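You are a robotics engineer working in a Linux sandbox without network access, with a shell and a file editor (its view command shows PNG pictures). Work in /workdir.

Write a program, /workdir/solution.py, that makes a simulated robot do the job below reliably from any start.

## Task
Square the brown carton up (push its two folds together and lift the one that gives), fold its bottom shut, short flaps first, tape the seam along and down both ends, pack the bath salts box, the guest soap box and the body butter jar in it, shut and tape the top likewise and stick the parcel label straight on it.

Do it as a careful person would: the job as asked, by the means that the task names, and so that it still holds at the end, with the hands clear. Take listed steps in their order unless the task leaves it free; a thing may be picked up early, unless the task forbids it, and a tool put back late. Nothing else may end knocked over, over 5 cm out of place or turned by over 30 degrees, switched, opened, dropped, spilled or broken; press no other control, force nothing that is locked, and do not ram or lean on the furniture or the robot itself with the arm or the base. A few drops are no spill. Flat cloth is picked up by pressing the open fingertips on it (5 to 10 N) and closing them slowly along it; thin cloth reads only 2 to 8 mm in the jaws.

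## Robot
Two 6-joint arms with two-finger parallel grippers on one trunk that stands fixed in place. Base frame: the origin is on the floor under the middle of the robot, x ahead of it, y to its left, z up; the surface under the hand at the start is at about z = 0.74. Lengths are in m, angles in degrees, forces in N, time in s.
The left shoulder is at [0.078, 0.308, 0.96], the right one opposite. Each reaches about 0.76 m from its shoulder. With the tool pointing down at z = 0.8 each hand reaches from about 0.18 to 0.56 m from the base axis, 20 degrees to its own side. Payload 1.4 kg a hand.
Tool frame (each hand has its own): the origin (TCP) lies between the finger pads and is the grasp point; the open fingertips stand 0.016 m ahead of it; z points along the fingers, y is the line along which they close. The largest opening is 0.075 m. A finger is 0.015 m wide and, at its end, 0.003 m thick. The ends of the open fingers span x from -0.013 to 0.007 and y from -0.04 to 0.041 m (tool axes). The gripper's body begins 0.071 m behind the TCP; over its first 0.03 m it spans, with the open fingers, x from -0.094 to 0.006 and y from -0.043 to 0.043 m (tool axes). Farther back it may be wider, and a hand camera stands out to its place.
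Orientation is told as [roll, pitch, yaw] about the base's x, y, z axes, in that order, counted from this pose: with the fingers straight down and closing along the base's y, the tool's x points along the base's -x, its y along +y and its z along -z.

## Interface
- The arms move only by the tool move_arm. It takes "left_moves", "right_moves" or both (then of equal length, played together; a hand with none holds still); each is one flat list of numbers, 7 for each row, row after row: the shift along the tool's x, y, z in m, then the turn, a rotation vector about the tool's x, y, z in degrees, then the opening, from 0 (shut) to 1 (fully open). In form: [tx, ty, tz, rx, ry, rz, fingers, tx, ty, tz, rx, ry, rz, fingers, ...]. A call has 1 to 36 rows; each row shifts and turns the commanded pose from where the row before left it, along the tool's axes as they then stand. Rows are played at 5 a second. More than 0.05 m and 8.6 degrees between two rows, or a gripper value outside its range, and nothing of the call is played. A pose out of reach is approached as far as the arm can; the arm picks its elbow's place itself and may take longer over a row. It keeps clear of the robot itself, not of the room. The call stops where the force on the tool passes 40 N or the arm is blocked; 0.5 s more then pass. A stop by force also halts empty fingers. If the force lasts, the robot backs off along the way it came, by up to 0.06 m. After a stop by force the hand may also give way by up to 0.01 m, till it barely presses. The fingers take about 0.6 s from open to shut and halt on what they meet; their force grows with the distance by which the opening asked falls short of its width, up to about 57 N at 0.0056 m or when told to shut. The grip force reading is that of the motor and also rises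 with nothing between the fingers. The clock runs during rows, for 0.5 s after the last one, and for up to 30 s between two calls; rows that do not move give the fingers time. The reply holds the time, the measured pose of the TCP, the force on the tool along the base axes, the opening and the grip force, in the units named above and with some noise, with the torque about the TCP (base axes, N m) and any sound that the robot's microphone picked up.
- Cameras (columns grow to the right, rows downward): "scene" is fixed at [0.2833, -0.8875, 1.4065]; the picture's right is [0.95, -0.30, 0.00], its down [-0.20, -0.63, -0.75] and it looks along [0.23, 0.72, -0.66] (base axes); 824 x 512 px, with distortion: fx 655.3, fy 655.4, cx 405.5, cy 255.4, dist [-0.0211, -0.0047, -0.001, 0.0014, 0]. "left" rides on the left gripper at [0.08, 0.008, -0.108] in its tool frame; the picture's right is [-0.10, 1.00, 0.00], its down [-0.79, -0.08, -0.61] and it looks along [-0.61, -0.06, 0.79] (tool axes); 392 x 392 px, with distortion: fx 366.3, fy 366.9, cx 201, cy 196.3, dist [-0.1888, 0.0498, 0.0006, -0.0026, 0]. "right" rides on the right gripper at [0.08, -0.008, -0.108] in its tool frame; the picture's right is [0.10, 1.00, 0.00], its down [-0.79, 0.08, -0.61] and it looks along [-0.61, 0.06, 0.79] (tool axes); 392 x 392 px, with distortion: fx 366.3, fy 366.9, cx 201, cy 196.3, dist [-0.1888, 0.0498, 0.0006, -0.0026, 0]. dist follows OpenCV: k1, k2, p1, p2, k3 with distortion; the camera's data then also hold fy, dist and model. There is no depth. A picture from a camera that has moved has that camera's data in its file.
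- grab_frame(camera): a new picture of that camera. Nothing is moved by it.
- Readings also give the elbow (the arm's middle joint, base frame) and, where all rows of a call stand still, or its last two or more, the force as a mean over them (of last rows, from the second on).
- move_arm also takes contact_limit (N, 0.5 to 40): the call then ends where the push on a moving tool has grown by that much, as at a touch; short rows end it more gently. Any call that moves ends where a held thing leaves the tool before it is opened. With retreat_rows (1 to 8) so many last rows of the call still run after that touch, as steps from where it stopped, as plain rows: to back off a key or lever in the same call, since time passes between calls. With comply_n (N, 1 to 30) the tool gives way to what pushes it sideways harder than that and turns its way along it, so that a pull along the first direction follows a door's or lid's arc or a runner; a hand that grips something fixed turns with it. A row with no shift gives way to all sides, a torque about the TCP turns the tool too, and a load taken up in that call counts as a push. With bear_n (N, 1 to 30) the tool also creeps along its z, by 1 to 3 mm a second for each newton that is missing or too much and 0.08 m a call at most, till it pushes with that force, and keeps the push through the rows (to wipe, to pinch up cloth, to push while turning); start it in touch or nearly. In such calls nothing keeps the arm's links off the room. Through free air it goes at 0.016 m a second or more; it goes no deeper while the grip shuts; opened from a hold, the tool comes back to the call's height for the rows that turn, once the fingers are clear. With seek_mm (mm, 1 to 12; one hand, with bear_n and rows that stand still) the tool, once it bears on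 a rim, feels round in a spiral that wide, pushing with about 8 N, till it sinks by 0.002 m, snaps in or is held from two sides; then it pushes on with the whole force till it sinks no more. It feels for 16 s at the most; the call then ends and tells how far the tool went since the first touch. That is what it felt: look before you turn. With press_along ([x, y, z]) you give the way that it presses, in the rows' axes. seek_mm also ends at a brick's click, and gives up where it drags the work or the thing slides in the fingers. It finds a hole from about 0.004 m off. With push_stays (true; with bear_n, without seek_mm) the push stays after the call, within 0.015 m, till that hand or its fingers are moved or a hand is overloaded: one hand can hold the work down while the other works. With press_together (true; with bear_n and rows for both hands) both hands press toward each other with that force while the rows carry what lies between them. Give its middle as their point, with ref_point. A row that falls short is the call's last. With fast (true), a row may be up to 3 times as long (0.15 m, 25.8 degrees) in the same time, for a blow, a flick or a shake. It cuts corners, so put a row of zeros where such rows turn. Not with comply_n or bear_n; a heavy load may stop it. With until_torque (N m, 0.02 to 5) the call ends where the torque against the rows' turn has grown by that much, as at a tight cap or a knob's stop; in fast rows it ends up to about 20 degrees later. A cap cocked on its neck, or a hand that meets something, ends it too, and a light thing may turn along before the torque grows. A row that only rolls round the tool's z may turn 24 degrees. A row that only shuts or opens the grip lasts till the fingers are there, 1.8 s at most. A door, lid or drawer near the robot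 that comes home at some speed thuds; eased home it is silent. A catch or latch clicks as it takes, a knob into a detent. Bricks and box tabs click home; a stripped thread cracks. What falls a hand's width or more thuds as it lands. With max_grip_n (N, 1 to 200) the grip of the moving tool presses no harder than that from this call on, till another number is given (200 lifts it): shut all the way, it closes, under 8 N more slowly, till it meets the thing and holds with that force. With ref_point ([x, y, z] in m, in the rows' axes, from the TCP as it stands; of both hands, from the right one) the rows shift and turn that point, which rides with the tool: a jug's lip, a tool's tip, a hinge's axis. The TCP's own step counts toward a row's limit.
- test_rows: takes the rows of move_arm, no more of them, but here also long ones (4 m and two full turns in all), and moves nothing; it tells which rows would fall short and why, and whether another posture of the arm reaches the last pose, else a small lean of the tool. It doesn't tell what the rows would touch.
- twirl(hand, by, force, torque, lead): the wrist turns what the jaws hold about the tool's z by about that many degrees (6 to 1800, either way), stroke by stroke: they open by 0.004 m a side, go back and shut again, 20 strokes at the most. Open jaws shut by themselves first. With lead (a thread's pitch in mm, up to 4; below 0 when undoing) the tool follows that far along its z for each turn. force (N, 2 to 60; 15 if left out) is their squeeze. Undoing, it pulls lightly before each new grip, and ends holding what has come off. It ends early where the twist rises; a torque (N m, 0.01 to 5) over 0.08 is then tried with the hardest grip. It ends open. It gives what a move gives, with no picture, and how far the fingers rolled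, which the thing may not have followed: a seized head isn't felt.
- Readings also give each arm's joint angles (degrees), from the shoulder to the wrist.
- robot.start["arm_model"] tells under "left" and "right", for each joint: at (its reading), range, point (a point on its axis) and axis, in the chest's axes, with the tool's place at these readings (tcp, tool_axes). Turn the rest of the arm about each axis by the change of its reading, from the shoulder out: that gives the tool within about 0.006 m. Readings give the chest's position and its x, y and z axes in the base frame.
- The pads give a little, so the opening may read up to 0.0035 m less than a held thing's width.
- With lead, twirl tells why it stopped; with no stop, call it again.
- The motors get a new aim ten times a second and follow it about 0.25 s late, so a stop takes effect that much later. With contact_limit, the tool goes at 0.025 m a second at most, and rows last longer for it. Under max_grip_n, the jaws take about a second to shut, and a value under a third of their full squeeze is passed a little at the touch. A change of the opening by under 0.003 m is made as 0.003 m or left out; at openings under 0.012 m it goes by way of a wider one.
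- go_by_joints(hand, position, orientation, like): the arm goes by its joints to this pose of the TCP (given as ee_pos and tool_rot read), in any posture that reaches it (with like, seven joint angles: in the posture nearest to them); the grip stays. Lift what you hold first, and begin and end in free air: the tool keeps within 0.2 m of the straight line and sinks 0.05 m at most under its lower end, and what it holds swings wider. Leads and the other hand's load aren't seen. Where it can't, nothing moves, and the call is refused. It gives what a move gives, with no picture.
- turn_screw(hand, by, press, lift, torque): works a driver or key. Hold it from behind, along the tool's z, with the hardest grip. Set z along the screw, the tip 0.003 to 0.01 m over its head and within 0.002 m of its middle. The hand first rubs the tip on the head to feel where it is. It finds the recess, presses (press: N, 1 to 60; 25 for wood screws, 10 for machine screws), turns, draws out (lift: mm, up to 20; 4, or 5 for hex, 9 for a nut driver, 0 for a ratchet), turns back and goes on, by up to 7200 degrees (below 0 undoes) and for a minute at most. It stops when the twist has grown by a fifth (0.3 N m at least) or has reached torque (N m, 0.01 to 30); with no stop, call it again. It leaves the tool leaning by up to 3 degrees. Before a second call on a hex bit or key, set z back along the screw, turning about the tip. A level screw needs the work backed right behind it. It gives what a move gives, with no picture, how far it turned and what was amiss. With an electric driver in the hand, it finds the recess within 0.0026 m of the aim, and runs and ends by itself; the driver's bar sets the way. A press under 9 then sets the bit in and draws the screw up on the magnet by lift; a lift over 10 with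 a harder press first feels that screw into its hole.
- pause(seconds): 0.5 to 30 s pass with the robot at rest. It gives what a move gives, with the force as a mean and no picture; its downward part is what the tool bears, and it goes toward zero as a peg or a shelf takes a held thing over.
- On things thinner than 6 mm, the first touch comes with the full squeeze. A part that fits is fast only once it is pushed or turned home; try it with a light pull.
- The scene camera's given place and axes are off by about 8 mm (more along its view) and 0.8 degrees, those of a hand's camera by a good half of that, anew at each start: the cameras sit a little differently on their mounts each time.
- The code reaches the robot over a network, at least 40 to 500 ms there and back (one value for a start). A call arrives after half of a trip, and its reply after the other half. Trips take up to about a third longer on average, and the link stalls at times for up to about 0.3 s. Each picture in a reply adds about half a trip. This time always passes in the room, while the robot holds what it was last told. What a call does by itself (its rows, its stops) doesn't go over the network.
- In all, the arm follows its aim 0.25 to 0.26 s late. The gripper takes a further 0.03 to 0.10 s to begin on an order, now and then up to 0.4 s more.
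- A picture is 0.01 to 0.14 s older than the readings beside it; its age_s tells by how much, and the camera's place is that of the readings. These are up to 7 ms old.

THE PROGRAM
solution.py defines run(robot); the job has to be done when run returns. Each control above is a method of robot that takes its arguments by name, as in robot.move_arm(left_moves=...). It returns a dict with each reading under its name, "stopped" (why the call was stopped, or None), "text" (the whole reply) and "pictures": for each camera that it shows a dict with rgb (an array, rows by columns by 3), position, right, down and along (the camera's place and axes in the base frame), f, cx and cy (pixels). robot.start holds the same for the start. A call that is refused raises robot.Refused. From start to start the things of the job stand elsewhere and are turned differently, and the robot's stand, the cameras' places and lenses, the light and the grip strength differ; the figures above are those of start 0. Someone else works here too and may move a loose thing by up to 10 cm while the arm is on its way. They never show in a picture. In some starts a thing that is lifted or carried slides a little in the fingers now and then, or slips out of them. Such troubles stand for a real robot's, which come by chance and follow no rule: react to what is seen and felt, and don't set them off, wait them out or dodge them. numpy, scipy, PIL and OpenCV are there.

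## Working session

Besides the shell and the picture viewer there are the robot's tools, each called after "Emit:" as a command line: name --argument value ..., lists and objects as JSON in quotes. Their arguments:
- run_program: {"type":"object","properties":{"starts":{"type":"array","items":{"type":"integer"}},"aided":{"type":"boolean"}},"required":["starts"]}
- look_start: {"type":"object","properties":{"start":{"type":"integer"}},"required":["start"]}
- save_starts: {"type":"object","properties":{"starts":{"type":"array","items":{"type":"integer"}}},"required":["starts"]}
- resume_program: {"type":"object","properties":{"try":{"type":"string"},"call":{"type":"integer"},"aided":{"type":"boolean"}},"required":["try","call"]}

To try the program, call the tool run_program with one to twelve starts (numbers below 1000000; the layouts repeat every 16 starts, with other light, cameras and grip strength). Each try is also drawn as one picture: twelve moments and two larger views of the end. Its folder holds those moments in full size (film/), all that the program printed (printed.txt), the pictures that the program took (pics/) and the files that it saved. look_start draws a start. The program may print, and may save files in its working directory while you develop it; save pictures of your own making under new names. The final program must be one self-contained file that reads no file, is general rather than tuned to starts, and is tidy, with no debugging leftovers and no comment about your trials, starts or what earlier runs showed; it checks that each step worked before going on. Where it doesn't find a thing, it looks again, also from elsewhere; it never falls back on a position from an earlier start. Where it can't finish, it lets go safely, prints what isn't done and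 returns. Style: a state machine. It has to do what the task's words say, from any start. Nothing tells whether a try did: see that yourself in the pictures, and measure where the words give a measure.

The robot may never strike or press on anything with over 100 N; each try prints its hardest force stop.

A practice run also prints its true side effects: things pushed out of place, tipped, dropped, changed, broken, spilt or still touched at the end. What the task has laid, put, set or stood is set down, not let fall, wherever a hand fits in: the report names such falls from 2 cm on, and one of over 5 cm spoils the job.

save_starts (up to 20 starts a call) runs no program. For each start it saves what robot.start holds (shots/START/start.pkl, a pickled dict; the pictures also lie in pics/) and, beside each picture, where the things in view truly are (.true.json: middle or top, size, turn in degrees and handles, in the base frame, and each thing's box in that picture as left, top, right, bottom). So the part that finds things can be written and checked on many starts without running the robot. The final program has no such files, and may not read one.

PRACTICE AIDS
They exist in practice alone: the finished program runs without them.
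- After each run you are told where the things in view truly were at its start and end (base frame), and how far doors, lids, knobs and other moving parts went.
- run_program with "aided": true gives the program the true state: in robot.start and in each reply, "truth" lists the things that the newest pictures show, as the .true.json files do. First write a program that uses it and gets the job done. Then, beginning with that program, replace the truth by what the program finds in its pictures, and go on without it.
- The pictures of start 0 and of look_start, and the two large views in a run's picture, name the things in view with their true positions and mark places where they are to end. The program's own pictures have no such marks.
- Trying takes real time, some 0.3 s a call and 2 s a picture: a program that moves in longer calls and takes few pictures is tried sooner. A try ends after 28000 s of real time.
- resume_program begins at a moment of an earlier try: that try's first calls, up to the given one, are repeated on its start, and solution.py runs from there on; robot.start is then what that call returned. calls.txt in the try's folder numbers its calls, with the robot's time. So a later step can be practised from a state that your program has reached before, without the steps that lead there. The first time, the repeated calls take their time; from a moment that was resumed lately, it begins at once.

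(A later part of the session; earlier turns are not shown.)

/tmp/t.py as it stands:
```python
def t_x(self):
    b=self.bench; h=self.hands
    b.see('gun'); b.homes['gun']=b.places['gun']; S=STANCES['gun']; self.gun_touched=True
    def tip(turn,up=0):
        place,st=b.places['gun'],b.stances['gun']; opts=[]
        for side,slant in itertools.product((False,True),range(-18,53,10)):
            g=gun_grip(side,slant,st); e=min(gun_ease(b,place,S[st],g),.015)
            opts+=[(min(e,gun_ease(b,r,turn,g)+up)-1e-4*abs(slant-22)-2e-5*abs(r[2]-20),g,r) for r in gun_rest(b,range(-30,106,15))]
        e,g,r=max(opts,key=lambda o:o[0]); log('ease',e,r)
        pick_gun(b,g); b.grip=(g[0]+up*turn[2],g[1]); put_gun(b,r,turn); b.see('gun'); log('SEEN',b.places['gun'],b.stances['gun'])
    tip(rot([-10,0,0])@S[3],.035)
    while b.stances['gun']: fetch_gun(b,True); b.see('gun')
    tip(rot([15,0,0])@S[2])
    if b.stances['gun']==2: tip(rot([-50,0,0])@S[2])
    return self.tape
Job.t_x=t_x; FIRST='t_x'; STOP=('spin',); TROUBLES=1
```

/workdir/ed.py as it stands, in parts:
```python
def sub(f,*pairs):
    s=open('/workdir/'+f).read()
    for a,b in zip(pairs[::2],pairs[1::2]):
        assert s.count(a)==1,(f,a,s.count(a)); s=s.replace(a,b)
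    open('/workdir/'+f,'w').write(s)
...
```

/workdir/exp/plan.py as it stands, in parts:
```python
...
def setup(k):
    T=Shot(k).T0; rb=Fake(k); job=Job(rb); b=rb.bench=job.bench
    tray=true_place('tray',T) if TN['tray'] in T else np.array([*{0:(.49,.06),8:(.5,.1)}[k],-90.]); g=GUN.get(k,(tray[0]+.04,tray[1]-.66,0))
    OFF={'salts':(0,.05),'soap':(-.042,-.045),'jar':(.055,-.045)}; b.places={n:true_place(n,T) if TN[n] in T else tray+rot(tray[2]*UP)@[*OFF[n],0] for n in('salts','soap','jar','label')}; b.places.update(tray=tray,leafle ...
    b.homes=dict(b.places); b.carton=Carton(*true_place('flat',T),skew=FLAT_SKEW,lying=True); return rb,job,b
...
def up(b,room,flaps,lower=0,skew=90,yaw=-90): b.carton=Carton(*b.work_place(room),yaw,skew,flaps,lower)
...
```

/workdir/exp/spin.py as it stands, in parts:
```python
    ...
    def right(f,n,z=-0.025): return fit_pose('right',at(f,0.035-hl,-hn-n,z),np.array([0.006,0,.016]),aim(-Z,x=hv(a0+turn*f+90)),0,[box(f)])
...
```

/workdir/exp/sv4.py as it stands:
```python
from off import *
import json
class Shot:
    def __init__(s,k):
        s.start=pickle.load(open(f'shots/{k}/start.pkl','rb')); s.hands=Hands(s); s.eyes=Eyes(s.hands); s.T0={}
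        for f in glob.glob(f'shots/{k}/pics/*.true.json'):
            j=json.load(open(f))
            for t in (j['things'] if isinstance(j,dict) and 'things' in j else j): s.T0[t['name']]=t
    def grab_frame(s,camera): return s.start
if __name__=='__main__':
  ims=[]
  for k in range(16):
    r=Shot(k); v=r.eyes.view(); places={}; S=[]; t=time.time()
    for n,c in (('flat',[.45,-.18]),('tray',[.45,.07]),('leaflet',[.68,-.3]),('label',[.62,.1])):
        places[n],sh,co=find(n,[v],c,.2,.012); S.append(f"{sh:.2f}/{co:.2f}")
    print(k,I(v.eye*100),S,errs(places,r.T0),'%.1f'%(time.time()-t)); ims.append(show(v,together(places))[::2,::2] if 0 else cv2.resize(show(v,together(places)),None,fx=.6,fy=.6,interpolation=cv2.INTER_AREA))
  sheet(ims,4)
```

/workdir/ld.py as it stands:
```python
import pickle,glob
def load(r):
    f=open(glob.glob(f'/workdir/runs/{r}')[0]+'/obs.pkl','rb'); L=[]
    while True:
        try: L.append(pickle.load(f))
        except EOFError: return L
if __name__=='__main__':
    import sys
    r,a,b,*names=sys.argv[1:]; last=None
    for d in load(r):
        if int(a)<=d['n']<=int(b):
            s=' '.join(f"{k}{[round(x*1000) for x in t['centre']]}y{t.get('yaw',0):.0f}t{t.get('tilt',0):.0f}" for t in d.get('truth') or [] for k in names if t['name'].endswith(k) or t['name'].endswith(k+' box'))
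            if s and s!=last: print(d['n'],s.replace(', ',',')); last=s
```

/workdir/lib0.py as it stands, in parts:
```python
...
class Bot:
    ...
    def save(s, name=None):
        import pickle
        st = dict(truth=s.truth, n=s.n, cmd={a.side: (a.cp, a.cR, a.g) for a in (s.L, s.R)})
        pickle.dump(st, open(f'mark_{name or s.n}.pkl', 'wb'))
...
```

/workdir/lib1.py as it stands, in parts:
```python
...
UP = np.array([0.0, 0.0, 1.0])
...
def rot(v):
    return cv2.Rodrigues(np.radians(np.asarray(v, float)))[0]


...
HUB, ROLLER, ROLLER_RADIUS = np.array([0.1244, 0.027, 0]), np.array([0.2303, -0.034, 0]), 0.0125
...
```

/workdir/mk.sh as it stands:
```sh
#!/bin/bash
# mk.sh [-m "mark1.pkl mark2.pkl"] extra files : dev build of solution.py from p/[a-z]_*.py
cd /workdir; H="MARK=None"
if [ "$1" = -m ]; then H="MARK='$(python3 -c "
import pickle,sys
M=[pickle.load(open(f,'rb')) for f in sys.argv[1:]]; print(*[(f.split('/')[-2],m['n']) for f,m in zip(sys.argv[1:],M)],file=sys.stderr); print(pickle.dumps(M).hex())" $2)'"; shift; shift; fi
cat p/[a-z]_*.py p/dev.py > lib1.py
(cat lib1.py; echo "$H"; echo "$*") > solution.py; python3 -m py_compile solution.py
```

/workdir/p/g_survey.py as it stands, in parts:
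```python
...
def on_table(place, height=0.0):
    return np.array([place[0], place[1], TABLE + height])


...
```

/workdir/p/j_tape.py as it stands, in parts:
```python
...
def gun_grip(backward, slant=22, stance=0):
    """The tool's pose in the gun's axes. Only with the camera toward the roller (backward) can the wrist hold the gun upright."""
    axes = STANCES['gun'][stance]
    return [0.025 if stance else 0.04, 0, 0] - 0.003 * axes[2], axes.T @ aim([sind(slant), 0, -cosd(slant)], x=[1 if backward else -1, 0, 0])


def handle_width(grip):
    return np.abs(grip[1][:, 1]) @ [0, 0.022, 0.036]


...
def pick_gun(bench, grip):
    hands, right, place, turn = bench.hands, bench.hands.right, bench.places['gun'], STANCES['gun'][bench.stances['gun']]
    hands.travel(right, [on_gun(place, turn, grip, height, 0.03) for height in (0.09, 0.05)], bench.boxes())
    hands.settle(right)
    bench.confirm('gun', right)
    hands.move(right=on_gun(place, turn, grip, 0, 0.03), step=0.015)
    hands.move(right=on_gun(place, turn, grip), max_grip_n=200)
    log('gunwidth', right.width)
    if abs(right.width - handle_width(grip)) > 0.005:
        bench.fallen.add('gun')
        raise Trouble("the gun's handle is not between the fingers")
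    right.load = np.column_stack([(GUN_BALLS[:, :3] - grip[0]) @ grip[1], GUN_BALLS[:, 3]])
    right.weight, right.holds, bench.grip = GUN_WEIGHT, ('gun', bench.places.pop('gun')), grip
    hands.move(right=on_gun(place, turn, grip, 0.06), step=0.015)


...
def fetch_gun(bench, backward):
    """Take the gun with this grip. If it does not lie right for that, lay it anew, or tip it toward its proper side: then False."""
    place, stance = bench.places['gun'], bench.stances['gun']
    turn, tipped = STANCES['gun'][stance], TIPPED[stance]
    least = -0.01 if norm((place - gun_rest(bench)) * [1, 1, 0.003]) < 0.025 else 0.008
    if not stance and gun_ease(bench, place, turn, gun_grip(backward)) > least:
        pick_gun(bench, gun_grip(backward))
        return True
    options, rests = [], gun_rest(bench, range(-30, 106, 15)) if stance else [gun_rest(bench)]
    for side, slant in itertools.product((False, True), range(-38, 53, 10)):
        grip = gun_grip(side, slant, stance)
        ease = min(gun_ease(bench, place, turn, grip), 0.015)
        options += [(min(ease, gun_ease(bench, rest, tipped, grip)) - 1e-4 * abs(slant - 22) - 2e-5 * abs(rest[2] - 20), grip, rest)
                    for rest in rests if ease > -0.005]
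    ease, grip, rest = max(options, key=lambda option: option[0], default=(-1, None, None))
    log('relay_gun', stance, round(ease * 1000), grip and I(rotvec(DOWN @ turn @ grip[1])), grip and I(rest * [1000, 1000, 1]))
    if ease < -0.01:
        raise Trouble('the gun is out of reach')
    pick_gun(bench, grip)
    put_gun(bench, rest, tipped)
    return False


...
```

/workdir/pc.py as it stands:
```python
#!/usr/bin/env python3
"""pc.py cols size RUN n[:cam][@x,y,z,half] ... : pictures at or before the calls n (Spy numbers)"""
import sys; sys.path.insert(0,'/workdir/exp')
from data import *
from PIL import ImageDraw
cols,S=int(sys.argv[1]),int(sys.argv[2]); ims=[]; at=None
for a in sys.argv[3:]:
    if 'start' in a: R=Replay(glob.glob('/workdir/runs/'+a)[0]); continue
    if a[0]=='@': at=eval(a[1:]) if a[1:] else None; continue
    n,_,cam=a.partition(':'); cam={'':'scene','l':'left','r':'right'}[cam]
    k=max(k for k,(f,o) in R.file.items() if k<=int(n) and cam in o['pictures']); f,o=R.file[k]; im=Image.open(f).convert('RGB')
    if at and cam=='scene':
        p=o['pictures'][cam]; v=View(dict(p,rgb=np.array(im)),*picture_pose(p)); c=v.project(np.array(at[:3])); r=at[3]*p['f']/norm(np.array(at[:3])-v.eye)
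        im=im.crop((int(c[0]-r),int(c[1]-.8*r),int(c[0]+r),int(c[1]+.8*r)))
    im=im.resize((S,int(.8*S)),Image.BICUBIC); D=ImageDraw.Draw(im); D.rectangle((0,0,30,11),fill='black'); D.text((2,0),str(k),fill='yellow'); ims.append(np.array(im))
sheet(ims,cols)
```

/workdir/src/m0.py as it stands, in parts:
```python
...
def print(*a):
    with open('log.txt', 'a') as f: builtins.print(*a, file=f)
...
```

```bash
cd /workdir && cat > /tmp/e.py <<'EOF'
from ed import *
sub('p/j_tape.py',"[0.025 if stance else 0.04, 0, 0]","[0.02 if stance else 0.04, 0, 0]",
"    if abs(right.width - handle_width(grip)) > 0.005:\n","    if not -0.005 < right.width - handle_width(grip) < (0.012 if bench.stances['gun'] else 0.005):\n")
EOF
cat ed.py; PYTHONPATH=. python3 /tmp/e.py; ./mk.sh -m runs/111_start15/mark_0228-tape.pkl "$(cat /tmp/t.py)"
```

```text
def sub(f,*pairs):
    s=open('/workdir/'+f).read()
    for a,b in zip(pairs[::2],pairs[1::2]):
        assert s.count(a)==1,(f,a,s.count(a)); s=s.replace(a,b)
    open('/workdir/'+f,'w').write(s)
def cut(f,a,b,new):
    """replace from a up to (not including) b; b=None: to the end"""
    s=open('/workdir/'+f).read(); assert s.count(a)==1,(f,a,s.count(a)); i=s.index(a); j=len(s) if b is None else s.index(b,i+1)
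    open('/workdir/'+f,'w').write(s[:i]+new+s[j:])('111_start15', 228)
```

Emit:
resume_program --try "111_start15" --call 228 --aided true

```text
start 15: the program ran to its end; ended at 655 s after 81 calls; force stops 0; side effects: pc gun is still touched; picture: runs/116_start15/film.png
truly, at the start (base frame, m): brown carton middle [0.51, -0.205, 0.742], turned -90.0 degrees; bath salts box middle [0.54, 0.05, 0.763], turned -90.0 degrees; brown carton inside top [0.465, -0.205, 0.828], turned -90.0 degrees; guest soap box middle [0.445, 0.092, 0.759], turned -90.0 degrees; body butter jar middle [0.445, -0.005, 0.764], turned -90.0 degrees; parcel label middle [0.684, 0.02, 0.815], turned -90.0 degrees; brown carton left bottom flap middle [0.42, -0.17, 0.749], turned to 0.0 degrees (shut 90.0, open 0.0); brown carton front bottom flap middle [0.416, -0.205, 0.742], turned to 0.0 degrees (shut 90.0, open 0.0); brown carton left wall middle [0.51, -0.17, 0.749], turned to 2.0 degrees (shut 90.0, open 0.0); brown carton back bottom flap middle [0.416, -0.375, 0.752], turned to 0.0 degrees (shut 90.0, open 0.0); brown carton right bottom flap middle [0.42, -0.41, 0.745], turned to -0.0 degrees (shut 90.0, open 0.0); toiletries tray middle [0.49, 0.05, 0.745], turned -90.0 degrees; brown carton back wall middle [0.51, -0.375, 0.752], turned to 178.0 degrees (shut 90.0, open 0.0); brown carton left top flap middle [0.6, -0.17, 0.749], turned to 0.0 degrees (shut 90.0, open 0.0); brown carton front top flap middle [0.604, -0.205, 0.742], turned to 0.0 degrees (shut 90.0, open 0.0); brown carton right wall middle [0.51, -0.41, 0.745], turned to 2.0 degrees (shut 90.0, open 0.0)
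truly, at the end (base frame, m): brown carton middle [0.399, -0.203, 0.876], turned -96.0 degrees; bath salts box middle [0.54, 0.05, 0.763], turned -90.0 degrees; guest soap box middle [0.445, 0.092, 0.759], turned -90.0 degrees; body butter jar middle [0.445, -0.005, 0.764], turned -90.0 degrees; parcel label middle [0.684, 0.02, 0.815], turned -90.0 degrees; blue tape gun middle [0.456, -0.66, 0.813], turned 14.0 degrees; brown carton right wall middle [0.472, -0.334, 0.876], turned to 89.9 degrees (shut 90.0, open 0.0); brown carton right top flap middle [0.471, -0.333, 0.787], turned to 0.1 degrees (shut 90.0, open 0.0); brown carton right bottom flap middle [0.476, -0.291, 0.926], turned to 86.8 degrees (shut 90.0, open 0.0)
truly, parts that move: brown carton left bottom flap turns from 90 (shut) to 0 (open) degrees: 0 at the start, 0 to 86.9 on the way, 86.9 at the end; brown carton front bottom flap turns from 90 (shut) to 0 (open) degrees: 0 at the start, 0 to 44.6 on the way, 44.6 at the end; brown carton left wall turns from 90 (shut) to 0 (open) degrees: 2 at the start, 2 to 89.9 on the way, 89.9 at the end; brown carton back bottom flap turns from 90 (shut) to 0 (open) degrees: 0 at the start, 0 to 43.4 on the way, 43.4 at the end; brown carton right bottom flap turns from 90 (shut) to 0 (open) degrees: -0 at the start, -0 to 86.8 on the way, 86.8 at the end; brown carton back wall turns from 90 (shut) to 0 (open) degrees: 178 at the start, 90.1 to 178 on the way, 90.1 at the end; brown carton left top flap turns from 90 (shut) to 0 (open) degrees: 0 at the start, -0.2 to 0 on the way, -0.2 at the end; brown carton front top flap turns from 90 (shut) to 0 (open) degrees: 0 at the start, 0 to 1.5 on the way, 1.5 at the end
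t_x: stopped in row 4 (right hand): the held thing left the tool; the commanded pose is now the
tape: stopped in row 4 (right hand): the held thing left the tool; the commanded pose is now the
```

```bash
cd /workdir && cut -c1-170 runs/116_start15/log.txt | head -120
```

```text
#231 R(441,-480,1063)e(-4,5,-1)f(-4,4,-3)w75 legs(479,-216,-97,90)(45,87,43,87) t90 z876 
SEE gun 0 (0,-1,0) [0.99 1.  ] miss(4,0,0) tilt0
ease 0.009428197462694129 [  0.3488  -0.5749 -30.    ]
#236 L(368,379,1008)e(3,-2,0)f(2,0,-1)w75 legs(479,-216,-97,90)(45,87,43,87) t90 z876 
#237 R(490,-635,804)e(-3,6,1)f(0,1,2)w52 legs(479,-216,-97,90)(45,87,43,87) t90 z876 
#239 R(492,-639,801)e(-1,1,-1)f(-7,8,1)w52 legs(479,-216,-97,90)(45,87,43,87) t90 z876 
CONFIRM gun (0,5,-1) [0.79 1.  ] miss(3,5,-1) tilt0
#243 R(493,-639,752)e(-1,1,0)f(0,-1,3)w52 legs(479,-216,-97,90)(45,87,43,87) t90 z876 
#244 R(494,-641,752)e(0,0,0)f(4,-4,4)w22 legs(479,-216,-97,90)(45,87,43,87) t90 z876 
gunwidth 0.0218
#245 R(501,-646,812)e(7,-6,0)f(1,-1,-7)w22 legs(479,-216,-97,90)(45,87,43,87) t90 z876 
#246 R(396,-584,853)e(-3,-1,-6)f(0,0,-2)w22 legs(479,-216,-97,90)(45,87,43,87) t90 z876 
#248 R(396,-582,851)e(-3,2,-9)f(-1,10,0)w22 legs(479,-216,-97,90)(45,87,43,87) t90 z876 
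#249 R(393,-579,795)e(-6,5,-7)f(-1,-2,-3)w22 legs(479,-216,-97,90)(45,87,43,87) t90 z876 
#250 R(387,-625,789)e(31,-17,-62)f(1,7,13)w50 legs(479,-216,-97,90)(45,87,43,87) t90 z876 right hand out of reach, approached as far as the arm can: row 7 (row 7: joint 4
#252 R(381,-642,803)e(25,-34,-47)f(0,-6,-4)w52 legs(479,-216,-97,90)(45,87,43,87) t90 z876 
#254 R(292,-573,974)e(0,3,1)f(0,-5,-1)w75 legs(479,-216,-97,90)(45,87,43,87) t90 z876 
SEE gun 0 (-20,-64,42) [0.92 0.94] miss(5,-1,1) tilt0
SEEN [ 0.3291 -0.6386 11.9767] 0
ease 0.01192957323427607 [ 0.3568 -0.672  15.    ]
#258 R(370,-626,803)e(-2,3,2)f(0,1,3)w52 legs(479,-216,-97,90)(45,87,43,87) t90 z876 
#260 R(370,-629,799)e(-1,1,-2)f(2,-2,0)w52 legs(479,-216,-97,90)(45,87,43,87) t90 z876 
CONFIRM gun (4,-1,1) [0.85 1.  ] miss(9,-2,1) tilt0
#264 R(368,-628,751)e(-4,2,1)f(0,1,4)w52 legs(479,-216,-97,90)(45,87,43,87) t90 z876 
#265 R(369,-629,750)e(-3,0,0)f(-3,1,5)w22 legs(479,-216,-97,90)(45,87,43,87) t90 z876 
gunwidth 0.0218
#266 R(374,-636,806)e(3,-6,-4)f(0,-1,-8)w22 legs(479,-216,-97,90)(45,87,43,87) t90 z876 
#267 R(403,-685,856)e(1,-2,6)f(0,-1,0)w22 legs(479,-216,-97,90)(45,87,43,87) t90 z876 
#269 R(402,-682,851)e(1,1,1)f(1,-1,-4)w22 legs(479,-216,-97,90)(45,87,43,87) t90 z876 
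#270 R(401,-681,789)e(0,2,-3)f(-3,1,1)w22 legs(479,-216,-97,90)(45,87,43,87) t90 z876 
#271 R(381,-638,841)e(1,1,-3)f(1,-1,-4)w52 legs(479,-216,-97,90)(45,87,43,87) t90 z876 
#272 R(337,-616,933)e(2,-3,3)f(1,1,-2)w75 legs(479,-216,-97,90)(45,87,43,87) t90 z876 
SEE gun 2 (-2,10,-5) [0.65 0.73] miss(1,-3,1) tilt90
SEEN [ 0.3552 -0.662   9.6937] 2
ease 0.010161845546785994 [ 0.3568 -0.672  15.    ]
#276 R(377,-655,817)e(-3,3,4)f(0,0,2)w66 legs(479,-216,-97,90)(45,87,43,87) t90 z876 
#278 R(379,-657,812)e(0,1,-1)f(-3,5,1)w66 legs(479,-216,-97,90)(45,87,43,87) t90 z876 
#279 R(378,-658,763)e(-1,0,0)f(0,1,2)w66 legs(479,-216,-97,90)(45,87,43,87) t90 z876 
#280 R(381,-658,762)e(1,0,-1)f(-3,3,3)w44 legs(479,-216,-97,90)(45,87,43,87) t90 z876 
gunwidth 0.0441
#281 R(393,-664,824)e(12,-6,0)f(-6,7,-2)w34 legs(479,-216,-97,90)(45,87,43,87) t90 z876 stopped in row 4 (right hand): the held thing left the tool; the commanded pose is
PRINT t_x: stopped in row 4 (right hand): the held thing left the tool; the commanded pose is now the measured one
== recover 281 t=591
#282 R(396,-665,827)e(3,-2,4)f(-2,3,-5)w34 legs(479,-216,-97,90)(45,87,43,87) t90 z876 
#283 R(403,-671,931)e(6,-5,3)f(-3,4,-7)w34 legs(479,-216,-97,90)(45,87,43,87) t90 z876 
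#285 R(387,-654,834)e(7,4,11)f(0,-1,6)w34 legs(479,-216,-97,90)(45,87,43,87) t90 z876 
#287 R(383,-658,826)e(4,0,3)f(-6,7,7)w34 legs(479,-216,-97,90)(45,87,43,87) t90 z876 
#288 R(401,-663,780)e(20,-5,14)f(-6,1,18)w34 legs(479,-216,-97,90)(45,87,43,87) t90 z876 
#289 R(356,-664,841)e(-4,-3,-13)f(-1,1,-3)w66 legs(479,-216,-97,90)(45,87,43,87) t90 z876 
== judge 289 t=605
#290 R(391,-253,1154)e(2,-2,-2)f(4,-2,3)w75 legs(479,-216,-97,90)(45,87,43,87) t90 z876 
#292 L(388,75,1188)e(1,0,-4)f(6,4,2)w75 legs(479,-216,-97,90)(45,87,43,87) t90 z876 
CARTON legs(481,-215,-97,90)(47,87,44,88) 563 0.77 miss(2,1,0,0)(2,0,0,1)
== tape 296 t=617
#297 R(430,-496,1029)e(-4,4,0)f(-4,3,-3)w75 legs(479,-216,-97,90)(45,87,43,87) t90 z876 
SEE gun 2 (6,-15,4) [0.75 0.97] miss(3,-2,0) tilt90
relay_gun 2 9 (0,-22,0) (349,-575,-30)
#301 L(368,379,1008)e(4,-3,0)f(-3,-2,-3)w75 legs(479,-216,-97,90)(45,87,43,87) t90 z876 
#302 R(381,-667,816)e(-4,4,3)f(1,0,2)w66 legs(479,-216,-97,90)(45,87,43,87) t90 z876 
#304 R(385,-671,814)e(0,0,1)f(-2,3,2)w66 legs(479,-216,-97,90)(45,87,43,87) t90 z876 
#305 R(383,-669,764)e(-2,2,1)f(0,0,2)w66 legs(479,-216,-97,90)(45,87,43,87) t90 z876 
#306 R(385,-672,764)e(0,-1,1)f(-6,7,4)w44 legs(479,-216,-97,90)(45,87,43,87) t90 z876 
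gunwidth 0.0441
#307 R(399,-676,825)e(13,-5,1)f(3,-2,-1)w34 legs(479,-216,-97,90)(45,87,43,87) t90 z876 stopped in row 4 (right hand): the held thing left the tool; the commanded pose is
PRINT tape: stopped in row 4 (right hand): the held thing left the tool; the commanded pose is now the measured one
== recover 308 t=654
HALT
```

```bash
cd /workdir && ls runs/116_start15/pics | tail -30; ls runs/116_start15/film; python3 -W ignore pc.py 3 400 116_start15 @0.40,-0.66,0.80,0.16 272 281 307
```

```text
282_scene.json
282_scene.png
283_right.json
283_right.png
298_scene.json
298_scene.png
299_right.json
299_right.png
304_scene.json
304_scene.png
305_right.json
305_right.png
316_scene.json
316_scene.png
317_right.json
317_right.png
337_scene.json
337_scene.png
338_right.json
338_right.png
339_left.json
339_left.png
342_scene.json
342_scene.png
343_right.json
343_right.png
351_scene.json
351_scene.png
352_scene.json
352_scene.png
00_468s.png
01_475s.png
02_492s.png
03_519s.png
04_521s.png
05_542s.png
06_599s.png
07_617s.png
08_625s.png
09_654s.png
10_655s.png
11_655s.png
```

View /workdir/v/a.png

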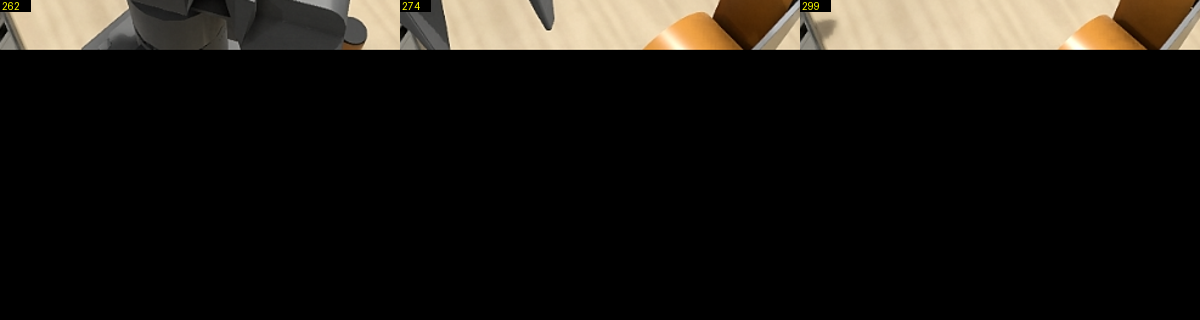

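```bash
cd /workdir && cat pc.py | head -30; python3 ld.py 116_start15 270 309 gun
```

```text
#!/usr/bin/env python3
"""pc.py cols size RUN n[:cam][@x,y,z,half] ... : pictures at or before the calls n (Spy numbers)"""
import sys; sys.path.insert(0,'/workdir/exp')
from data import *
from PIL import ImageDraw
cols,S=int(sys.argv[1]),int(sys.argv[2]); ims=[]; at=None
for a in sys.argv[3:]:
    if 'start' in a: R=Replay(glob.glob('/workdir/runs/'+a)[0]); continue
    if a[0]=='@': at=eval(a[1:]) if a[1:] else None; continue
    n,_,cam=a.partition(':'); cam={'':'scene','l':'left','r':'right'}[cam]
    k=max(k for k,(f,o) in R.file.items() if k<=int(n) and cam in o['pictures']); f,o=R.file[k]; im=Image.open(f).convert('RGB')
    if at and cam=='scene':
        p=o['pictures'][cam]; v=View(dict(p,rgb=np.array(im)),*picture_pose(p)); c=v.project(np.array(at[:3])); r=at[3]*p['f']/norm(np.array(at[:3])-v.eye)
        im=im.crop((int(c[0]-r),int(c[1]-.8*r),int(c[0]+r),int(c[1]+.8*r)))
    im=im.resize((S,int(.8*S)),Image.BICUBIC); D=ImageDraw.Draw(im); D.rectangle((0,0,30,11),fill='black'); D.text((2,0),str(k),fill='yellow'); ims.append(np.array(im))
sheet(ims,cols)
270 gun[454,-645,796]y9t74
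271 gun[451,-643,787]y9t90
280 gun[451,-640,788]y10t92
281 gun[452,-651,813]y11t90
282 gun[454,-652,814]y11t90
283 gun[455,-661,910]y9t93
284 gun[453,-658,911]y9t92
285 gun[441,-644,817]y11t90
286 gun[442,-645,817]y11t90
287 gun[441,-646,815]y10t90
288 gun[464,-648,798]y13t90
289 gun[454,-652,788]y15t90
306 gun[454,-648,789]y15t91
307 gun[456,-660,813]y14t90
```

```bash
cd /workdir && python3 -c "
from PIL import Image
a=[Image.open('runs/116_start15/'+f).convert('RGB') for f in ('film/09_654s.png','pics/299_right.png','pics/343_right.png')]
print([i.size for i in a])
W=Image.new('RGB',(sum(int(i.width*500/i.height) for i in a),500)); x=0
for i in a:
    j=i.resize((int(i.width*500/i.height),500)); W.paste(j,(x,0)); x+=j.width
W.save('v/a.png')"
```

```text
[(640, 400), (392, 392), (392, 392)]
```

View /workdir/v/a.png

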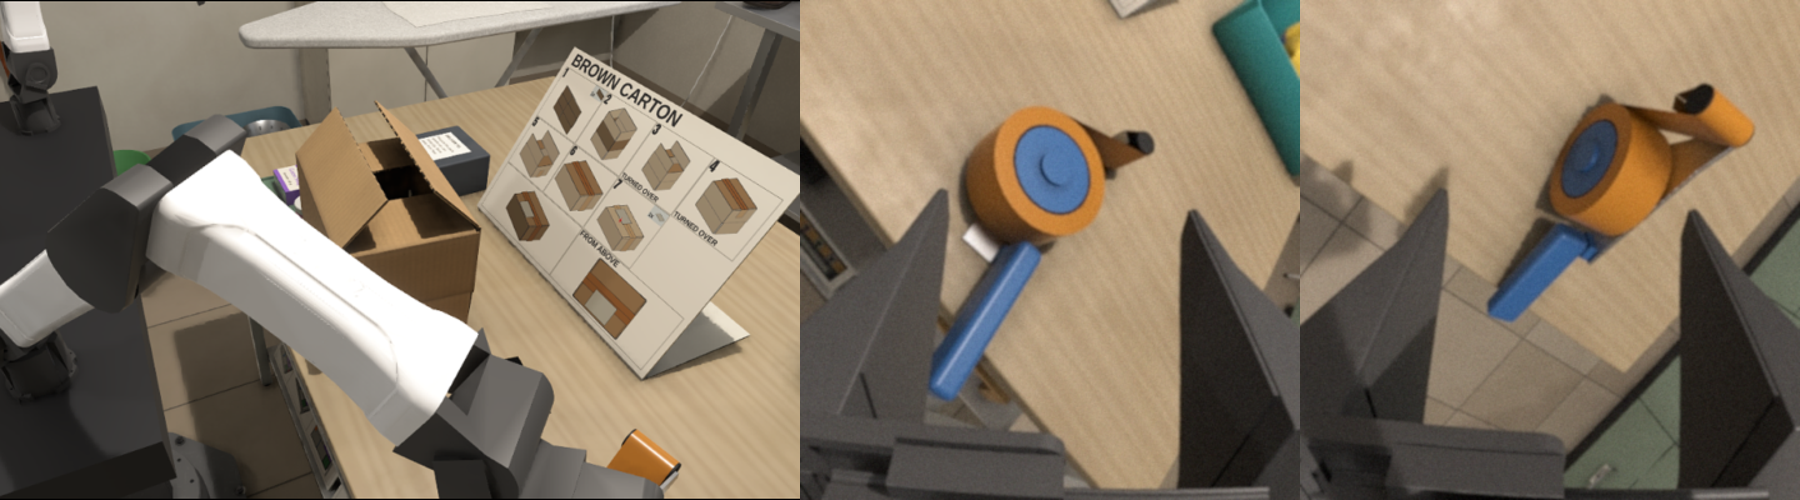

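```bash
cd /workdir && cat > /tmp/e.py <<'EOF'
from ed import *
sub('p/j_tape.py',"[0.02 if stance else 0.04, 0, 0]","[0.04 if not stance else 0.025 if backward else 0.008, 0, 0]",
"    if not -0.005 < right.width - handle_width(grip) < (0.012 if bench.stances['gun'] else 0.005):\n","    if abs(right.width - handle_width(grip)) > 0.005:\n")
EOF
PYTHONPATH=. python3 /tmp/e.py; ./mk.sh -m runs/111_start15/mark_0228-tape.pkl "$(cat /tmp/t.py)"
```

```text
('111_start15', 228)
```

Emit:
resume_program --try "111_start15" --call 228 --aided true

```text
start 15: the program ran to its end; ended at 681 s after 96 calls; force stops 0; side effects: none; picture: runs/117_start15/film.png
truly, at the start (base frame, m): brown carton middle [0.51, -0.205, 0.742], turned -90.0 degrees; bath salts box middle [0.54, 0.05, 0.763], turned -90.0 degrees; brown carton inside top [0.465, -0.205, 0.828], turned -90.0 degrees; guest soap box middle [0.445, 0.092, 0.759], turned -90.0 degrees; body butter jar middle [0.445, -0.005, 0.764], turned -90.0 degrees; parcel label middle [0.684, 0.02, 0.815], turned -90.0 degrees; brown carton left bottom flap middle [0.42, -0.17, 0.749], turned to 0.0 degrees (shut 90.0, open 0.0); brown carton front bottom flap middle [0.416, -0.205, 0.742], turned to 0.0 degrees (shut 90.0, open 0.0); brown carton left wall middle [0.51, -0.17, 0.749], turned to 2.0 degrees (shut 90.0, open 0.0); brown carton back bottom flap middle [0.416, -0.375, 0.752], turned to 0.0 degrees (shut 90.0, open 0.0); brown carton right bottom flap middle [0.42, -0.41, 0.745], turned to -0.0 degrees (shut 90.0, open 0.0); toiletries tray middle [0.49, 0.05, 0.745], turned -90.0 degrees; brown carton back wall middle [0.51, -0.375, 0.752], turned to 178.0 degrees (shut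 90.0, open 0.0); brown carton left top flap middle [0.6, -0.17, 0.749], turned to 0.0 degrees (shut 90.0, open 0.0); brown carton front top flap middle [0.604, -0.205, 0.742], turned to 0.0 degrees (shut 90.0, open 0.0); brown carton right wall middle [0.51, -0.41, 0.745], turned to 2.0 degrees (shut 90.0, open 0.0)
truly, at the end (base frame, m): brown carton middle [0.399, -0.203, 0.876], turned -96.0 degrees; bath salts box middle [0.54, 0.05, 0.763], turned -90.0 degrees; brown carton inside top [0.485, -0.212, 0.921], turned -96.0 degrees; body butter jar middle [0.445, -0.005, 0.764], turned -90.0 degrees; parcel label middle [0.684, 0.02, 0.815], turned -90.0 degrees; brown carton right bottom flap middle [0.476, -0.291, 0.926], turned to 86.8 degrees (shut 90.0, open 0.0); brown carton right wall middle [0.472, -0.334, 0.876], turned to 89.9 degrees (shut 90.0, open 0.0); brown carton front bottom flap middle [0.429, -0.206, 0.958], turned to 44.6 degrees (shut 90.0, open 0.0); blue tape gun middle [0.43, -0.612, 0.767], turned 37.0 degrees; brown carton back bottom flap middle [0.542, -0.219, 0.958], turned to 43.4 degrees (shut 90.0, open 0.0); brown carton right top flap middle [0.471, -0.333, 0.787], turned to 0.1 degrees (shut 90.0, open 0.0); brown carton left bottom flap middle [0.494, -0.134, 0.926], turned to 86.9 degrees (shut 90.0, open 0.0); brown carton left wall middle [0.499, -0.091, 0.876], turned to 89.9 degrees (shut 90.0, open 0.0); brown carton back wall middle [0.571, -0.222, 0.876], turned to 90.1 degrees (shut 90.0, open 0.0); brown carton front top flap middle [0.4, -0.203, 0.783], turned to 1.5 degrees (shut 90.0, open 0.0)
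truly, parts that move: brown carton left bottom flap turns from 90 (shut) to 0 (open) degrees: 0 at the start, 0 to 86.9 on the way, 86.9 at the end; brown carton front bottom flap turns from 90 (shut) to 0 (open) degrees: 0 at the start, 0 to 44.6 on the way, 44.6 at the end; brown carton left wall turns from 90 (shut) to 0 (open) degrees: 2 at the start, 2 to 89.9 on the way, 89.9 at the end; brown carton back bottom flap turns from 90 (shut) to 0 (open) degrees: 0 at the start, 0 to 43.4 on the way, 43.4 at the end; brown carton right bottom flap turns from 90 (shut) to 0 (open) degrees: -0 at the start, -0 to 86.8 on the way, 86.8 at the end; brown carton back wall turns from 90 (shut) to 0 (open) degrees: 178 at the start, 90.1 to 178 on the way, 90.1 at the end; brown carton left top flap turns from 90 (shut) to 0 (open) degrees: 0 at the start, -0.2 to 0 on the way, -0.2 at the end; brown carton front top flap turns from 90 (shut) to 0 (open) degrees: 0 at the start, 0 to 1.5 on the way, 1.5 at the end
tape: the gun is out of reach
tape: the gun is out of reach
```

```bash
cd /workdir && sed 's/legs([^)]*)([^)]*) t.. z...//' runs/117_start15/log.txt | cut -c1-150 | tail -n +32 | head -120; python3 ld.py 117_start15 270 400 gun | tr '\n' ' '
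```

```text
#272 R(337,-616,934)e(2,-2,4)f(0,0,-3)w75  
SEE gun 2 (0,12,-4) [0.71 0.73] miss(1,-3,0) tilt90
SEEN [ 0.3572 -0.6597 10.7884] 2
ease 0.010283332815815248 [ 0.3568 -0.6721 15.    ]
#276 R(374,-608,850)e(-1,-2,0)f(-3,6,1)w66  
#277 R(384,-651,817)e(-2,3,2)f(-1,0,2)w66  
#279 R(386,-654,815)e(0,0,0)f(0,-2,2)w66  
#280 R(386,-653,765)e(0,1,0)f(0,-1,4)w66  
#281 R(386,-653,764)e(0,1,-1)f(-2,3,4)w34  
gunwidth 0.0339
#282 R(391,-659,824)e(4,-4,-1)f(0,0,-7)w34  
#283 R(389,-666,833)e(2,5,-3)f(3,-6,-9)w34  
#285 R(388,-671,838)e(1,0,2)f(2,-1,-6)w34  
#286 R(385,-671,781)e(-2,0,2)f(-1,4,1)w34  
#287 R(357,-646,853)e(-3,-4,1)f(0,1,-4)w66  
#288 R(393,-574,949)e(2,-6,2)f(0,0,-2)w75  
SEE gun 1 (-11,11,25) [0.46 0.6 ] miss(8,-10,3) tilt175
#292 R(381,-563,926)e(-2,3,-3)f(1,2,3)w75  
SEE gun 1 (-21,31,16) [0.5  0.64] miss(-2,10,-6) tilt175
#296 R(394,-572,956)e(2,0,2)f(-2,2,-2)w75  
SEE gun 1 (-21,31,16) [0.53 0.52] miss(-2,11,-6) tilt175
#300 R(349,-643,1003)e(0,-2,0)f(0,2,0)w75  
SEE gun 1 (-15,17,22) [0.76 0.53] miss(3,-4,0) tilt175
#304 R(319,-580,977)e(0,-2,-3)f(1,1,-2)w75  
SEE gun 1 (0,3,0) [0.66 0.73] miss(3,-1,0) tilt175
SEEN [ 0.3416 -0.6525 36.4234] 1
== tape 307 t=640
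#308 R(309,-541,945)e(-1,1,0)f(0,-1,0)w75  
SEE gun 1 (3,0,1) [0.6  0.77] miss(6,-1,1) tilt175
relay_gun 1 -113 (-50,0,173) (349,-575,-30)
PRINT tape: the gun is out of reach
== recover 312 t=650
== judge 312 t=650
#313 R(396,-244,1161)e(1,2,1)f(-1,0,-3)w75  
#314 L(405,57,1208)e(-2,2,-3)f(-6,0,-4)w75  
CARTON legs(481,-215,-97,90)(46,87,44,87) 593 0.77 miss(2,1,0,0)(2,0,0,1)
== tape 318 t=666
#319 R(379,-493,1077)e(0,4,0)f(-2,3,-2)w75  
SEE gun 1 (0,2,0) [0.65 0.75] miss(7,0,1) tilt175
relay_gun 1 -113 (-50,0,173) (349,-575,-30)
PRINT tape: the gun is out of reach
== recover 323 t=673
HALT
270 gun[453,-644,797]y9t74 271 gun[453,-639,788]y11t90 281 gun[453,-638,788]y10t90 282 gun[457,-642,842]y11t91 283 gun[448,-631,845]y31t138 284 gun[450,-634,850]y31t140 285 gun[449,-634,849]y31t141 286 gun[447,-633,792]y31t141 287 gun[430,-612,767]y37t175 
```

```bash
cd /workdir && cat exp/plan.py | head -90; ls runs/111_start15/mark* | head -40 | tr '\n' ' '
```

```text
"""offline feasibility of the stages on all layouts: plan.py stage[,stage] [layouts]"""
from sv4 import *
import lib1,os
GUN={6:(.448,-.587,-7),9:(.467,-.641,17),13:(.536,-.665,-24),4:(.459,-.489,-1),14:(.541,-.62,0)}
LEAF={0:(725,-257,2),1:(740,-300,10),2:(725,-182,-14),3:(674,-252,0),4:(714,-206,6),5:(726,-240,0),6:(671,-212,-5),7:(636,-242,0),8:(750,-266,-5),9:(708,-350,-14),10:(674,-176,6),11:(730,-215,-10),12:(676,-323,5),13:(755,-390,8),14:(728,-285,0),15:(729,-287,0)}
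class Fake:
    class Refused(Exception): pass
    def __init__(s,k):
        s.start=pickle.load(open(f'shots/{k}/start.pkl','rb')); s.t=0; s.bad=[]
        s.P={h:[np.array(s.start[h+'_ee_pos']),axes_from_reading(s.start[h+'_tool_rot'])] for h in('left','right')}; s.w={'left':.075,'right':.075}; s.n=0
    def r(s):
        r=dict(s.start,text='',time=s.t,stopped=None)
        for h,(p,R) in s.P.items(): r[h+'_ee_pos']=p; r[h+'_tool_rot']=Rotation.from_matrix(R@DOWN).as_euler('xyz',degrees=True); r[h+'_gripper_width']=s.w[h]
        return r
    def move_arm(s,left_moves=None,right_moves=None,**k):
        s.n+=1; worst={}
        for i in range(int(len(left_moves or right_moves)//7*(.3 if 'contact_limit' in k else 1))):
            for h,m,sd in(('left',left_moves,1),('right',right_moves,-1)):
                if m: row=np.array(m[7*i:7*i+7]); p,R=s.P[h]; s.P[h]=[p+R@row[:3],R@rot(row[3:6])]; s.w[h]=max(row[6]*.075,getattr(s,'held',.003))
            J={sd:inverse(sd,*s.P[h]) for h,sd in(('left',1),('right',-1))}
            for h,sd in(('left',1),('right',-1)):
                for key,val in ((f'slack{slack(J[sd]).argmin()}',slack(J[sd]).min()-1),('room',1000*clearance(sd,J[sd],hand_balls(s.w[h]/.075,False),s.bench.boxes('carton','gun') if s.bench.homes else []).min()-3)): worst[h[0]+key]=min(worst.get(h[0]+key,0),val)
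            worst['arms']=min(worst.get('arms',0),1000*clearance(1,J[1],hand_balls(s.w['left']/.075,False),[],arm_balls(-1,J[-1],hand_balls(s.w['right']/.075))).min()+5)
        s.bad+=[f'#{s.n}{k}{v:.0f}' for k,v in worst.items() if v<-.5]; s.t+=len(left_moves or right_moves)/35+0.8; return dict(s.r(),stopped='touch' if 'contact_limit' in k else None)
    def grab_frame(s,camera): return s.r()
    def pause(s,seconds): s.t+=seconds; return s.r()
def setup(k):
    T=Shot(k).T0; rb=Fake(k); job=Job(rb); b=rb.bench=job.bench
    tray=true_place('tray',T) if TN['tray'] in T else np.array([*{0:(.49,.06),8:(.5,.1)}[k],-90.]); g=GUN.get(k,(tray[0]+.04,tray[1]-.66,0))
    OFF={'salts':(0,.05),'soap':(-.042,-.045),'jar':(.055,-.045)}; b.places={n:true_place(n,T) if TN[n] in T else tray+rot(tray[2]*UP)@[*OFF[n],0] for n in('salts','soap','jar','label')}; b.places.update(tray=tray,leaflet=np.array(LEAF[k])*[.001,.001,1],gun=np.array([*(np.array([*g[:2],0])+rot(g[2]*UP)@[-.0885,-.017,0])[:2],g[2]]))
    b.homes=dict(b.places); b.carton=Carton(*true_place('flat',T),skew=FLAT_SKEW,lying=True); return rb,job,b
def look(b): b.eyes.look(b.carton.middle+.05*UP,b.boxes(),(b.hands.right,b.hands.left),distances=(.38,.56))
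def up(b,room,flaps,lower=0,skew=90,yaw=-90): b.carton=Carton(*b.work_place(room),yaw,skew,flaps,lower)
def prep(b,name,lower):
    c=b.carton
    if name=='stand_up': b.carton=Carton(*(c.place+.045*c.u)[:2],c.yaw,86,lying=True)
    if name=='lay': up(b,.2,(90,90,90,90))
    if name=='rise': b.carton=Carton(*b.work_place(.2),-90,lower=90,lying=True)
    if name=='crease_short_flaps': up(b,.155,(0,0,0,0),lower,80)
    if name=='trap_short_flaps': up(b,.155,(0,60,0,60),lower)
    if name=='far': up(b,.155,(0,60,0,60),lower)
    if name=='near': up(b,.155,(0,88,50,88),lower)
    if name=='hold_shut': up(b,.155,(50,88,50,88),lower)
    if name in('tape','spins'): up(b,.155,(45,88,45,88) if name=='tape' else (90,)*4,lower)
    if name=='packing': up(b,max(.18,b.work_place(0)[1]+.23),(0,0,0,0),90)
    if name=='flip': up(b,.2,(90,)*4)
    if name=='dragging': b.carton=Carton(*(b.work_place(.155)+[[.03,.03],[-.05,-.03]][lower]),[-100,-80][lower],84)
    if name=='spreading': up(b,.155,(4,0,4,0),lower)
    if name=='slide': up(b,.13,(0,0,0,0),lower,yaw=-102)
lib1.rise=lambda b:tip_over(b,b.work_place(.155)); lib1.lay=lambda b:tip_over(b,b.work_place(.2))
lib1.Bench.confirm=lambda *a:None; lib1.Bench.confirm_carton=lambda b,*a:b.hands.settle(*a); lib1.Eyes.glance=lambda *a:None; lib1.true_roller=lambda b:''
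lib1.find_carton=lambda v,c,*a:(c,0,0); lib1.true_miss=lambda *a:''; lib1.spreading=lambda b:(spread(b,2),spread(b,0)); lib1.dragging=lambda b:drag(b,b.work_place(.155))
lib1.far=fold_far_flap; lib1.near=lambda b:turn_flat(b,0); lib1.slide=lambda b:shift(b,b.work_place(.155))
def tape(b):
    rb=b.hands.robot; rb.held=.022
    while not fetch_gun(b,True): pass
    bring_gun(b); hold_shut(b); lay_strip(b); let_go(b); put_gun(b,gun_rest(b)); assert fetch_gun(b,False); put_gun(b,b.homes['gun'])
def spins(b): spin(b,b.work_place(.18)); spin(b,b.work_place(.18))
def packing(b):
    rb=b.hands.robot; rb.held=.049
    for n in ('jar','soap','salts'):
        for i in range(3):
            b.hands.left.idle=b.hands.right.idle=True
            if pack(b,n): break
lib1.packing=packing; lib1.flip=lambda b:turn_over(b,b.work_place(.17))
lib1.tape=tape; lib1.spins=spins
if __name__=='__main__':
  for name in sys.argv[1].split(','):
    print(name); name,_,lower=name.partition(':')
    for k in map(int,sys.argv[2:]) if sys.argv[2:] else range(16):
        rb,job,b=setup(k); out=[]; lib1.log=lambda *a:a[0] in('gap','fork','HELD','slant','lean','gunwidth','width','   roller') or out.append(' '.join(map(str,a))); prep(b,name,int(lower or 0)); t=time.time(); look(b); rb.bad=[]; rb.n=0
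        try: getattr(lib1,name)(b)
        except Trouble as e: out.append(f'TROUBLE#{rb.n} {e}')
        if rb.bad or out: print(' ',k,*rb.bad,*out,'%.0fs'%(time.time()-t))
runs/111_start15/mark_0078-square.pkl runs/111_start15/mark_0101-judge.pkl runs/111_start15/mark_0107-stand.pkl runs/111_start15/mark_0126-judge.pkl runs/111_start15/mark_0133-short_flaps.pkl runs/111_start15/mark_0148-judge.pkl runs/111_start15/mark_0154-far_flap.pkl runs/111_start15/mark_0195-judge.pkl runs/111_start15/mark_0201-near_flap.pkl runs/111_start15/mark_0222-judge.pkl runs/111_start15/mark_0228-tape.pkl runs/111_start15/mark_0247-tape.pkl runs/111_start15/mark_0301-judge.pkl runs/111_start15/mark_0307-spin.pkl runs/111_start15/mark_0321-judge.pkl runs/111_start15/mark_0327-spin.pkl runs/111_start15/mark_0341-judge.pkl runs/111_start15/mark_0353-tape.pkl runs/111_start15/mark_0406-judge.pkl runs/111_start15/mark_0412-turn_over.pkl runs/111_start15/mark_0433-judge.pkl runs/111_start15/mark_0439-pack.pkl runs/111_start15/mark_0461-pack.pkl runs/111_start15/mark_0465-judge.pkl runs/111_start15/mark_0471-pack.pkl runs/111_start15/mark_0494-pack.pkl runs/111_start15/mark_0498-judge.pkl runs/111_start15/mark_0504-pack.pkl runs/111_start15/mark_0526-pack.pkl runs/111_start15/mark_0548-pack.pkl runs/111_start15/mark_0552-judge.pkl runs/111_start15/mark_0558-shift.pkl runs/111_start15/mark_0576-judge.pkl runs/111_start15/mark_0582-short_flaps.pkl runs/111_start15/mark_0593-recover.pkl runs/111_start15/mark_0597-judge.pkl runs/111_start15/mark_0603-shift.pkl runs/111_start15/mark_0621-judge.pkl runs/111_start15/mark_0627-spread.pkl runs/111_start15/mark_0637-recover.pkl 
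```

```bash
cd /workdir && sed -i 's/gun_rest(bench, range(-30, 106, 15))/gun_rest(bench, range(-150, 136, 15))/' p/j_tape.py && ./mk.sh "" && cat > exp/gs.py <<'EOF'
"""chain of re-lays for a fallen gun"""
from plan import *
rng=np.random.default_rng(1); NEXT={0:0,1:2,2:0,3:0}
for k in (0,6,9,13,4,10,15):
    rb,job,b=setup(k); up(b,.155,(45,88,45,88)); home=b.homes['gun']; res=[]
    for st in (0,1,2):
        for yaw in (-120,-60,-20,30,70,130,180):
            hub=on_table(home)+rot(home[2]*UP)@HUB+[rng.uniform(-.05,.05),rng.uniform(-.04,.1),0]
            b.places['gun']=np.array([*(hub-rot(yaw*UP)@HUB)[:2],yaw]); b.stances['gun']=st; s=''
            lib1.log=lambda *a:None; lib1.pick_gun=lambda b,g:None
            def put(b,r,t): b.places['gun']=r; b.stances['gun']=NEXT[b.stances['gun']]
            lib1.put_gun=put
            try:
                for i in range(6):
                    s+=str(b.stances['gun'])
                    if fetch_gun(b,True): break
                else: s+='LOOP'
            except Trouble: s+='X'
            res.append(s)
    print(k,*res,flush=True)
EOF
time python3 -W ignore exp/gs.py
```

```text
0 0X 00 00 0X 0X 0X 0X 1X 1200 1200 1X 1X 1X 1X 200 200 200 20 2X 2X 2X
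6 00 00 00 0 0X 0X 0X 1200 1200 1200 1200 1X 120 120 20 200 200 20 2X 2X 2X
9 0X 00 00 0X 0X 0X 0X 1200 1200 1200 1X 1X 1X 1X 200 200 200 200 2X 2X 2X
13 0X 00 00 0X 0X 0X 0X 1X 1200 1200 1X 1X 1X 1X 2X 200 200 200 2X 2X 2X
4 0X 00 00 0 0 0X 0X 120 1200 1200 1200 1200 1200 1200 20 200 200 200 200 2X 2X
10 00 00 00 0 0X 0X 0X 1200 1200 1200 1200 1200 1X 120 2X 200 200 20 2X 2X 2X
15 0X 00 00 0 0X 0X 0X 1200 1200 1200 1200 1X 1X 1X 2X 200 200 20 2X 2X 2X
real	0m14.683s
user	0m14.783s
sys	0m0.056s
```

```bash
cd /workdir && ./mk.sh "TROUBLES=6"
```

```text
(no output)
```

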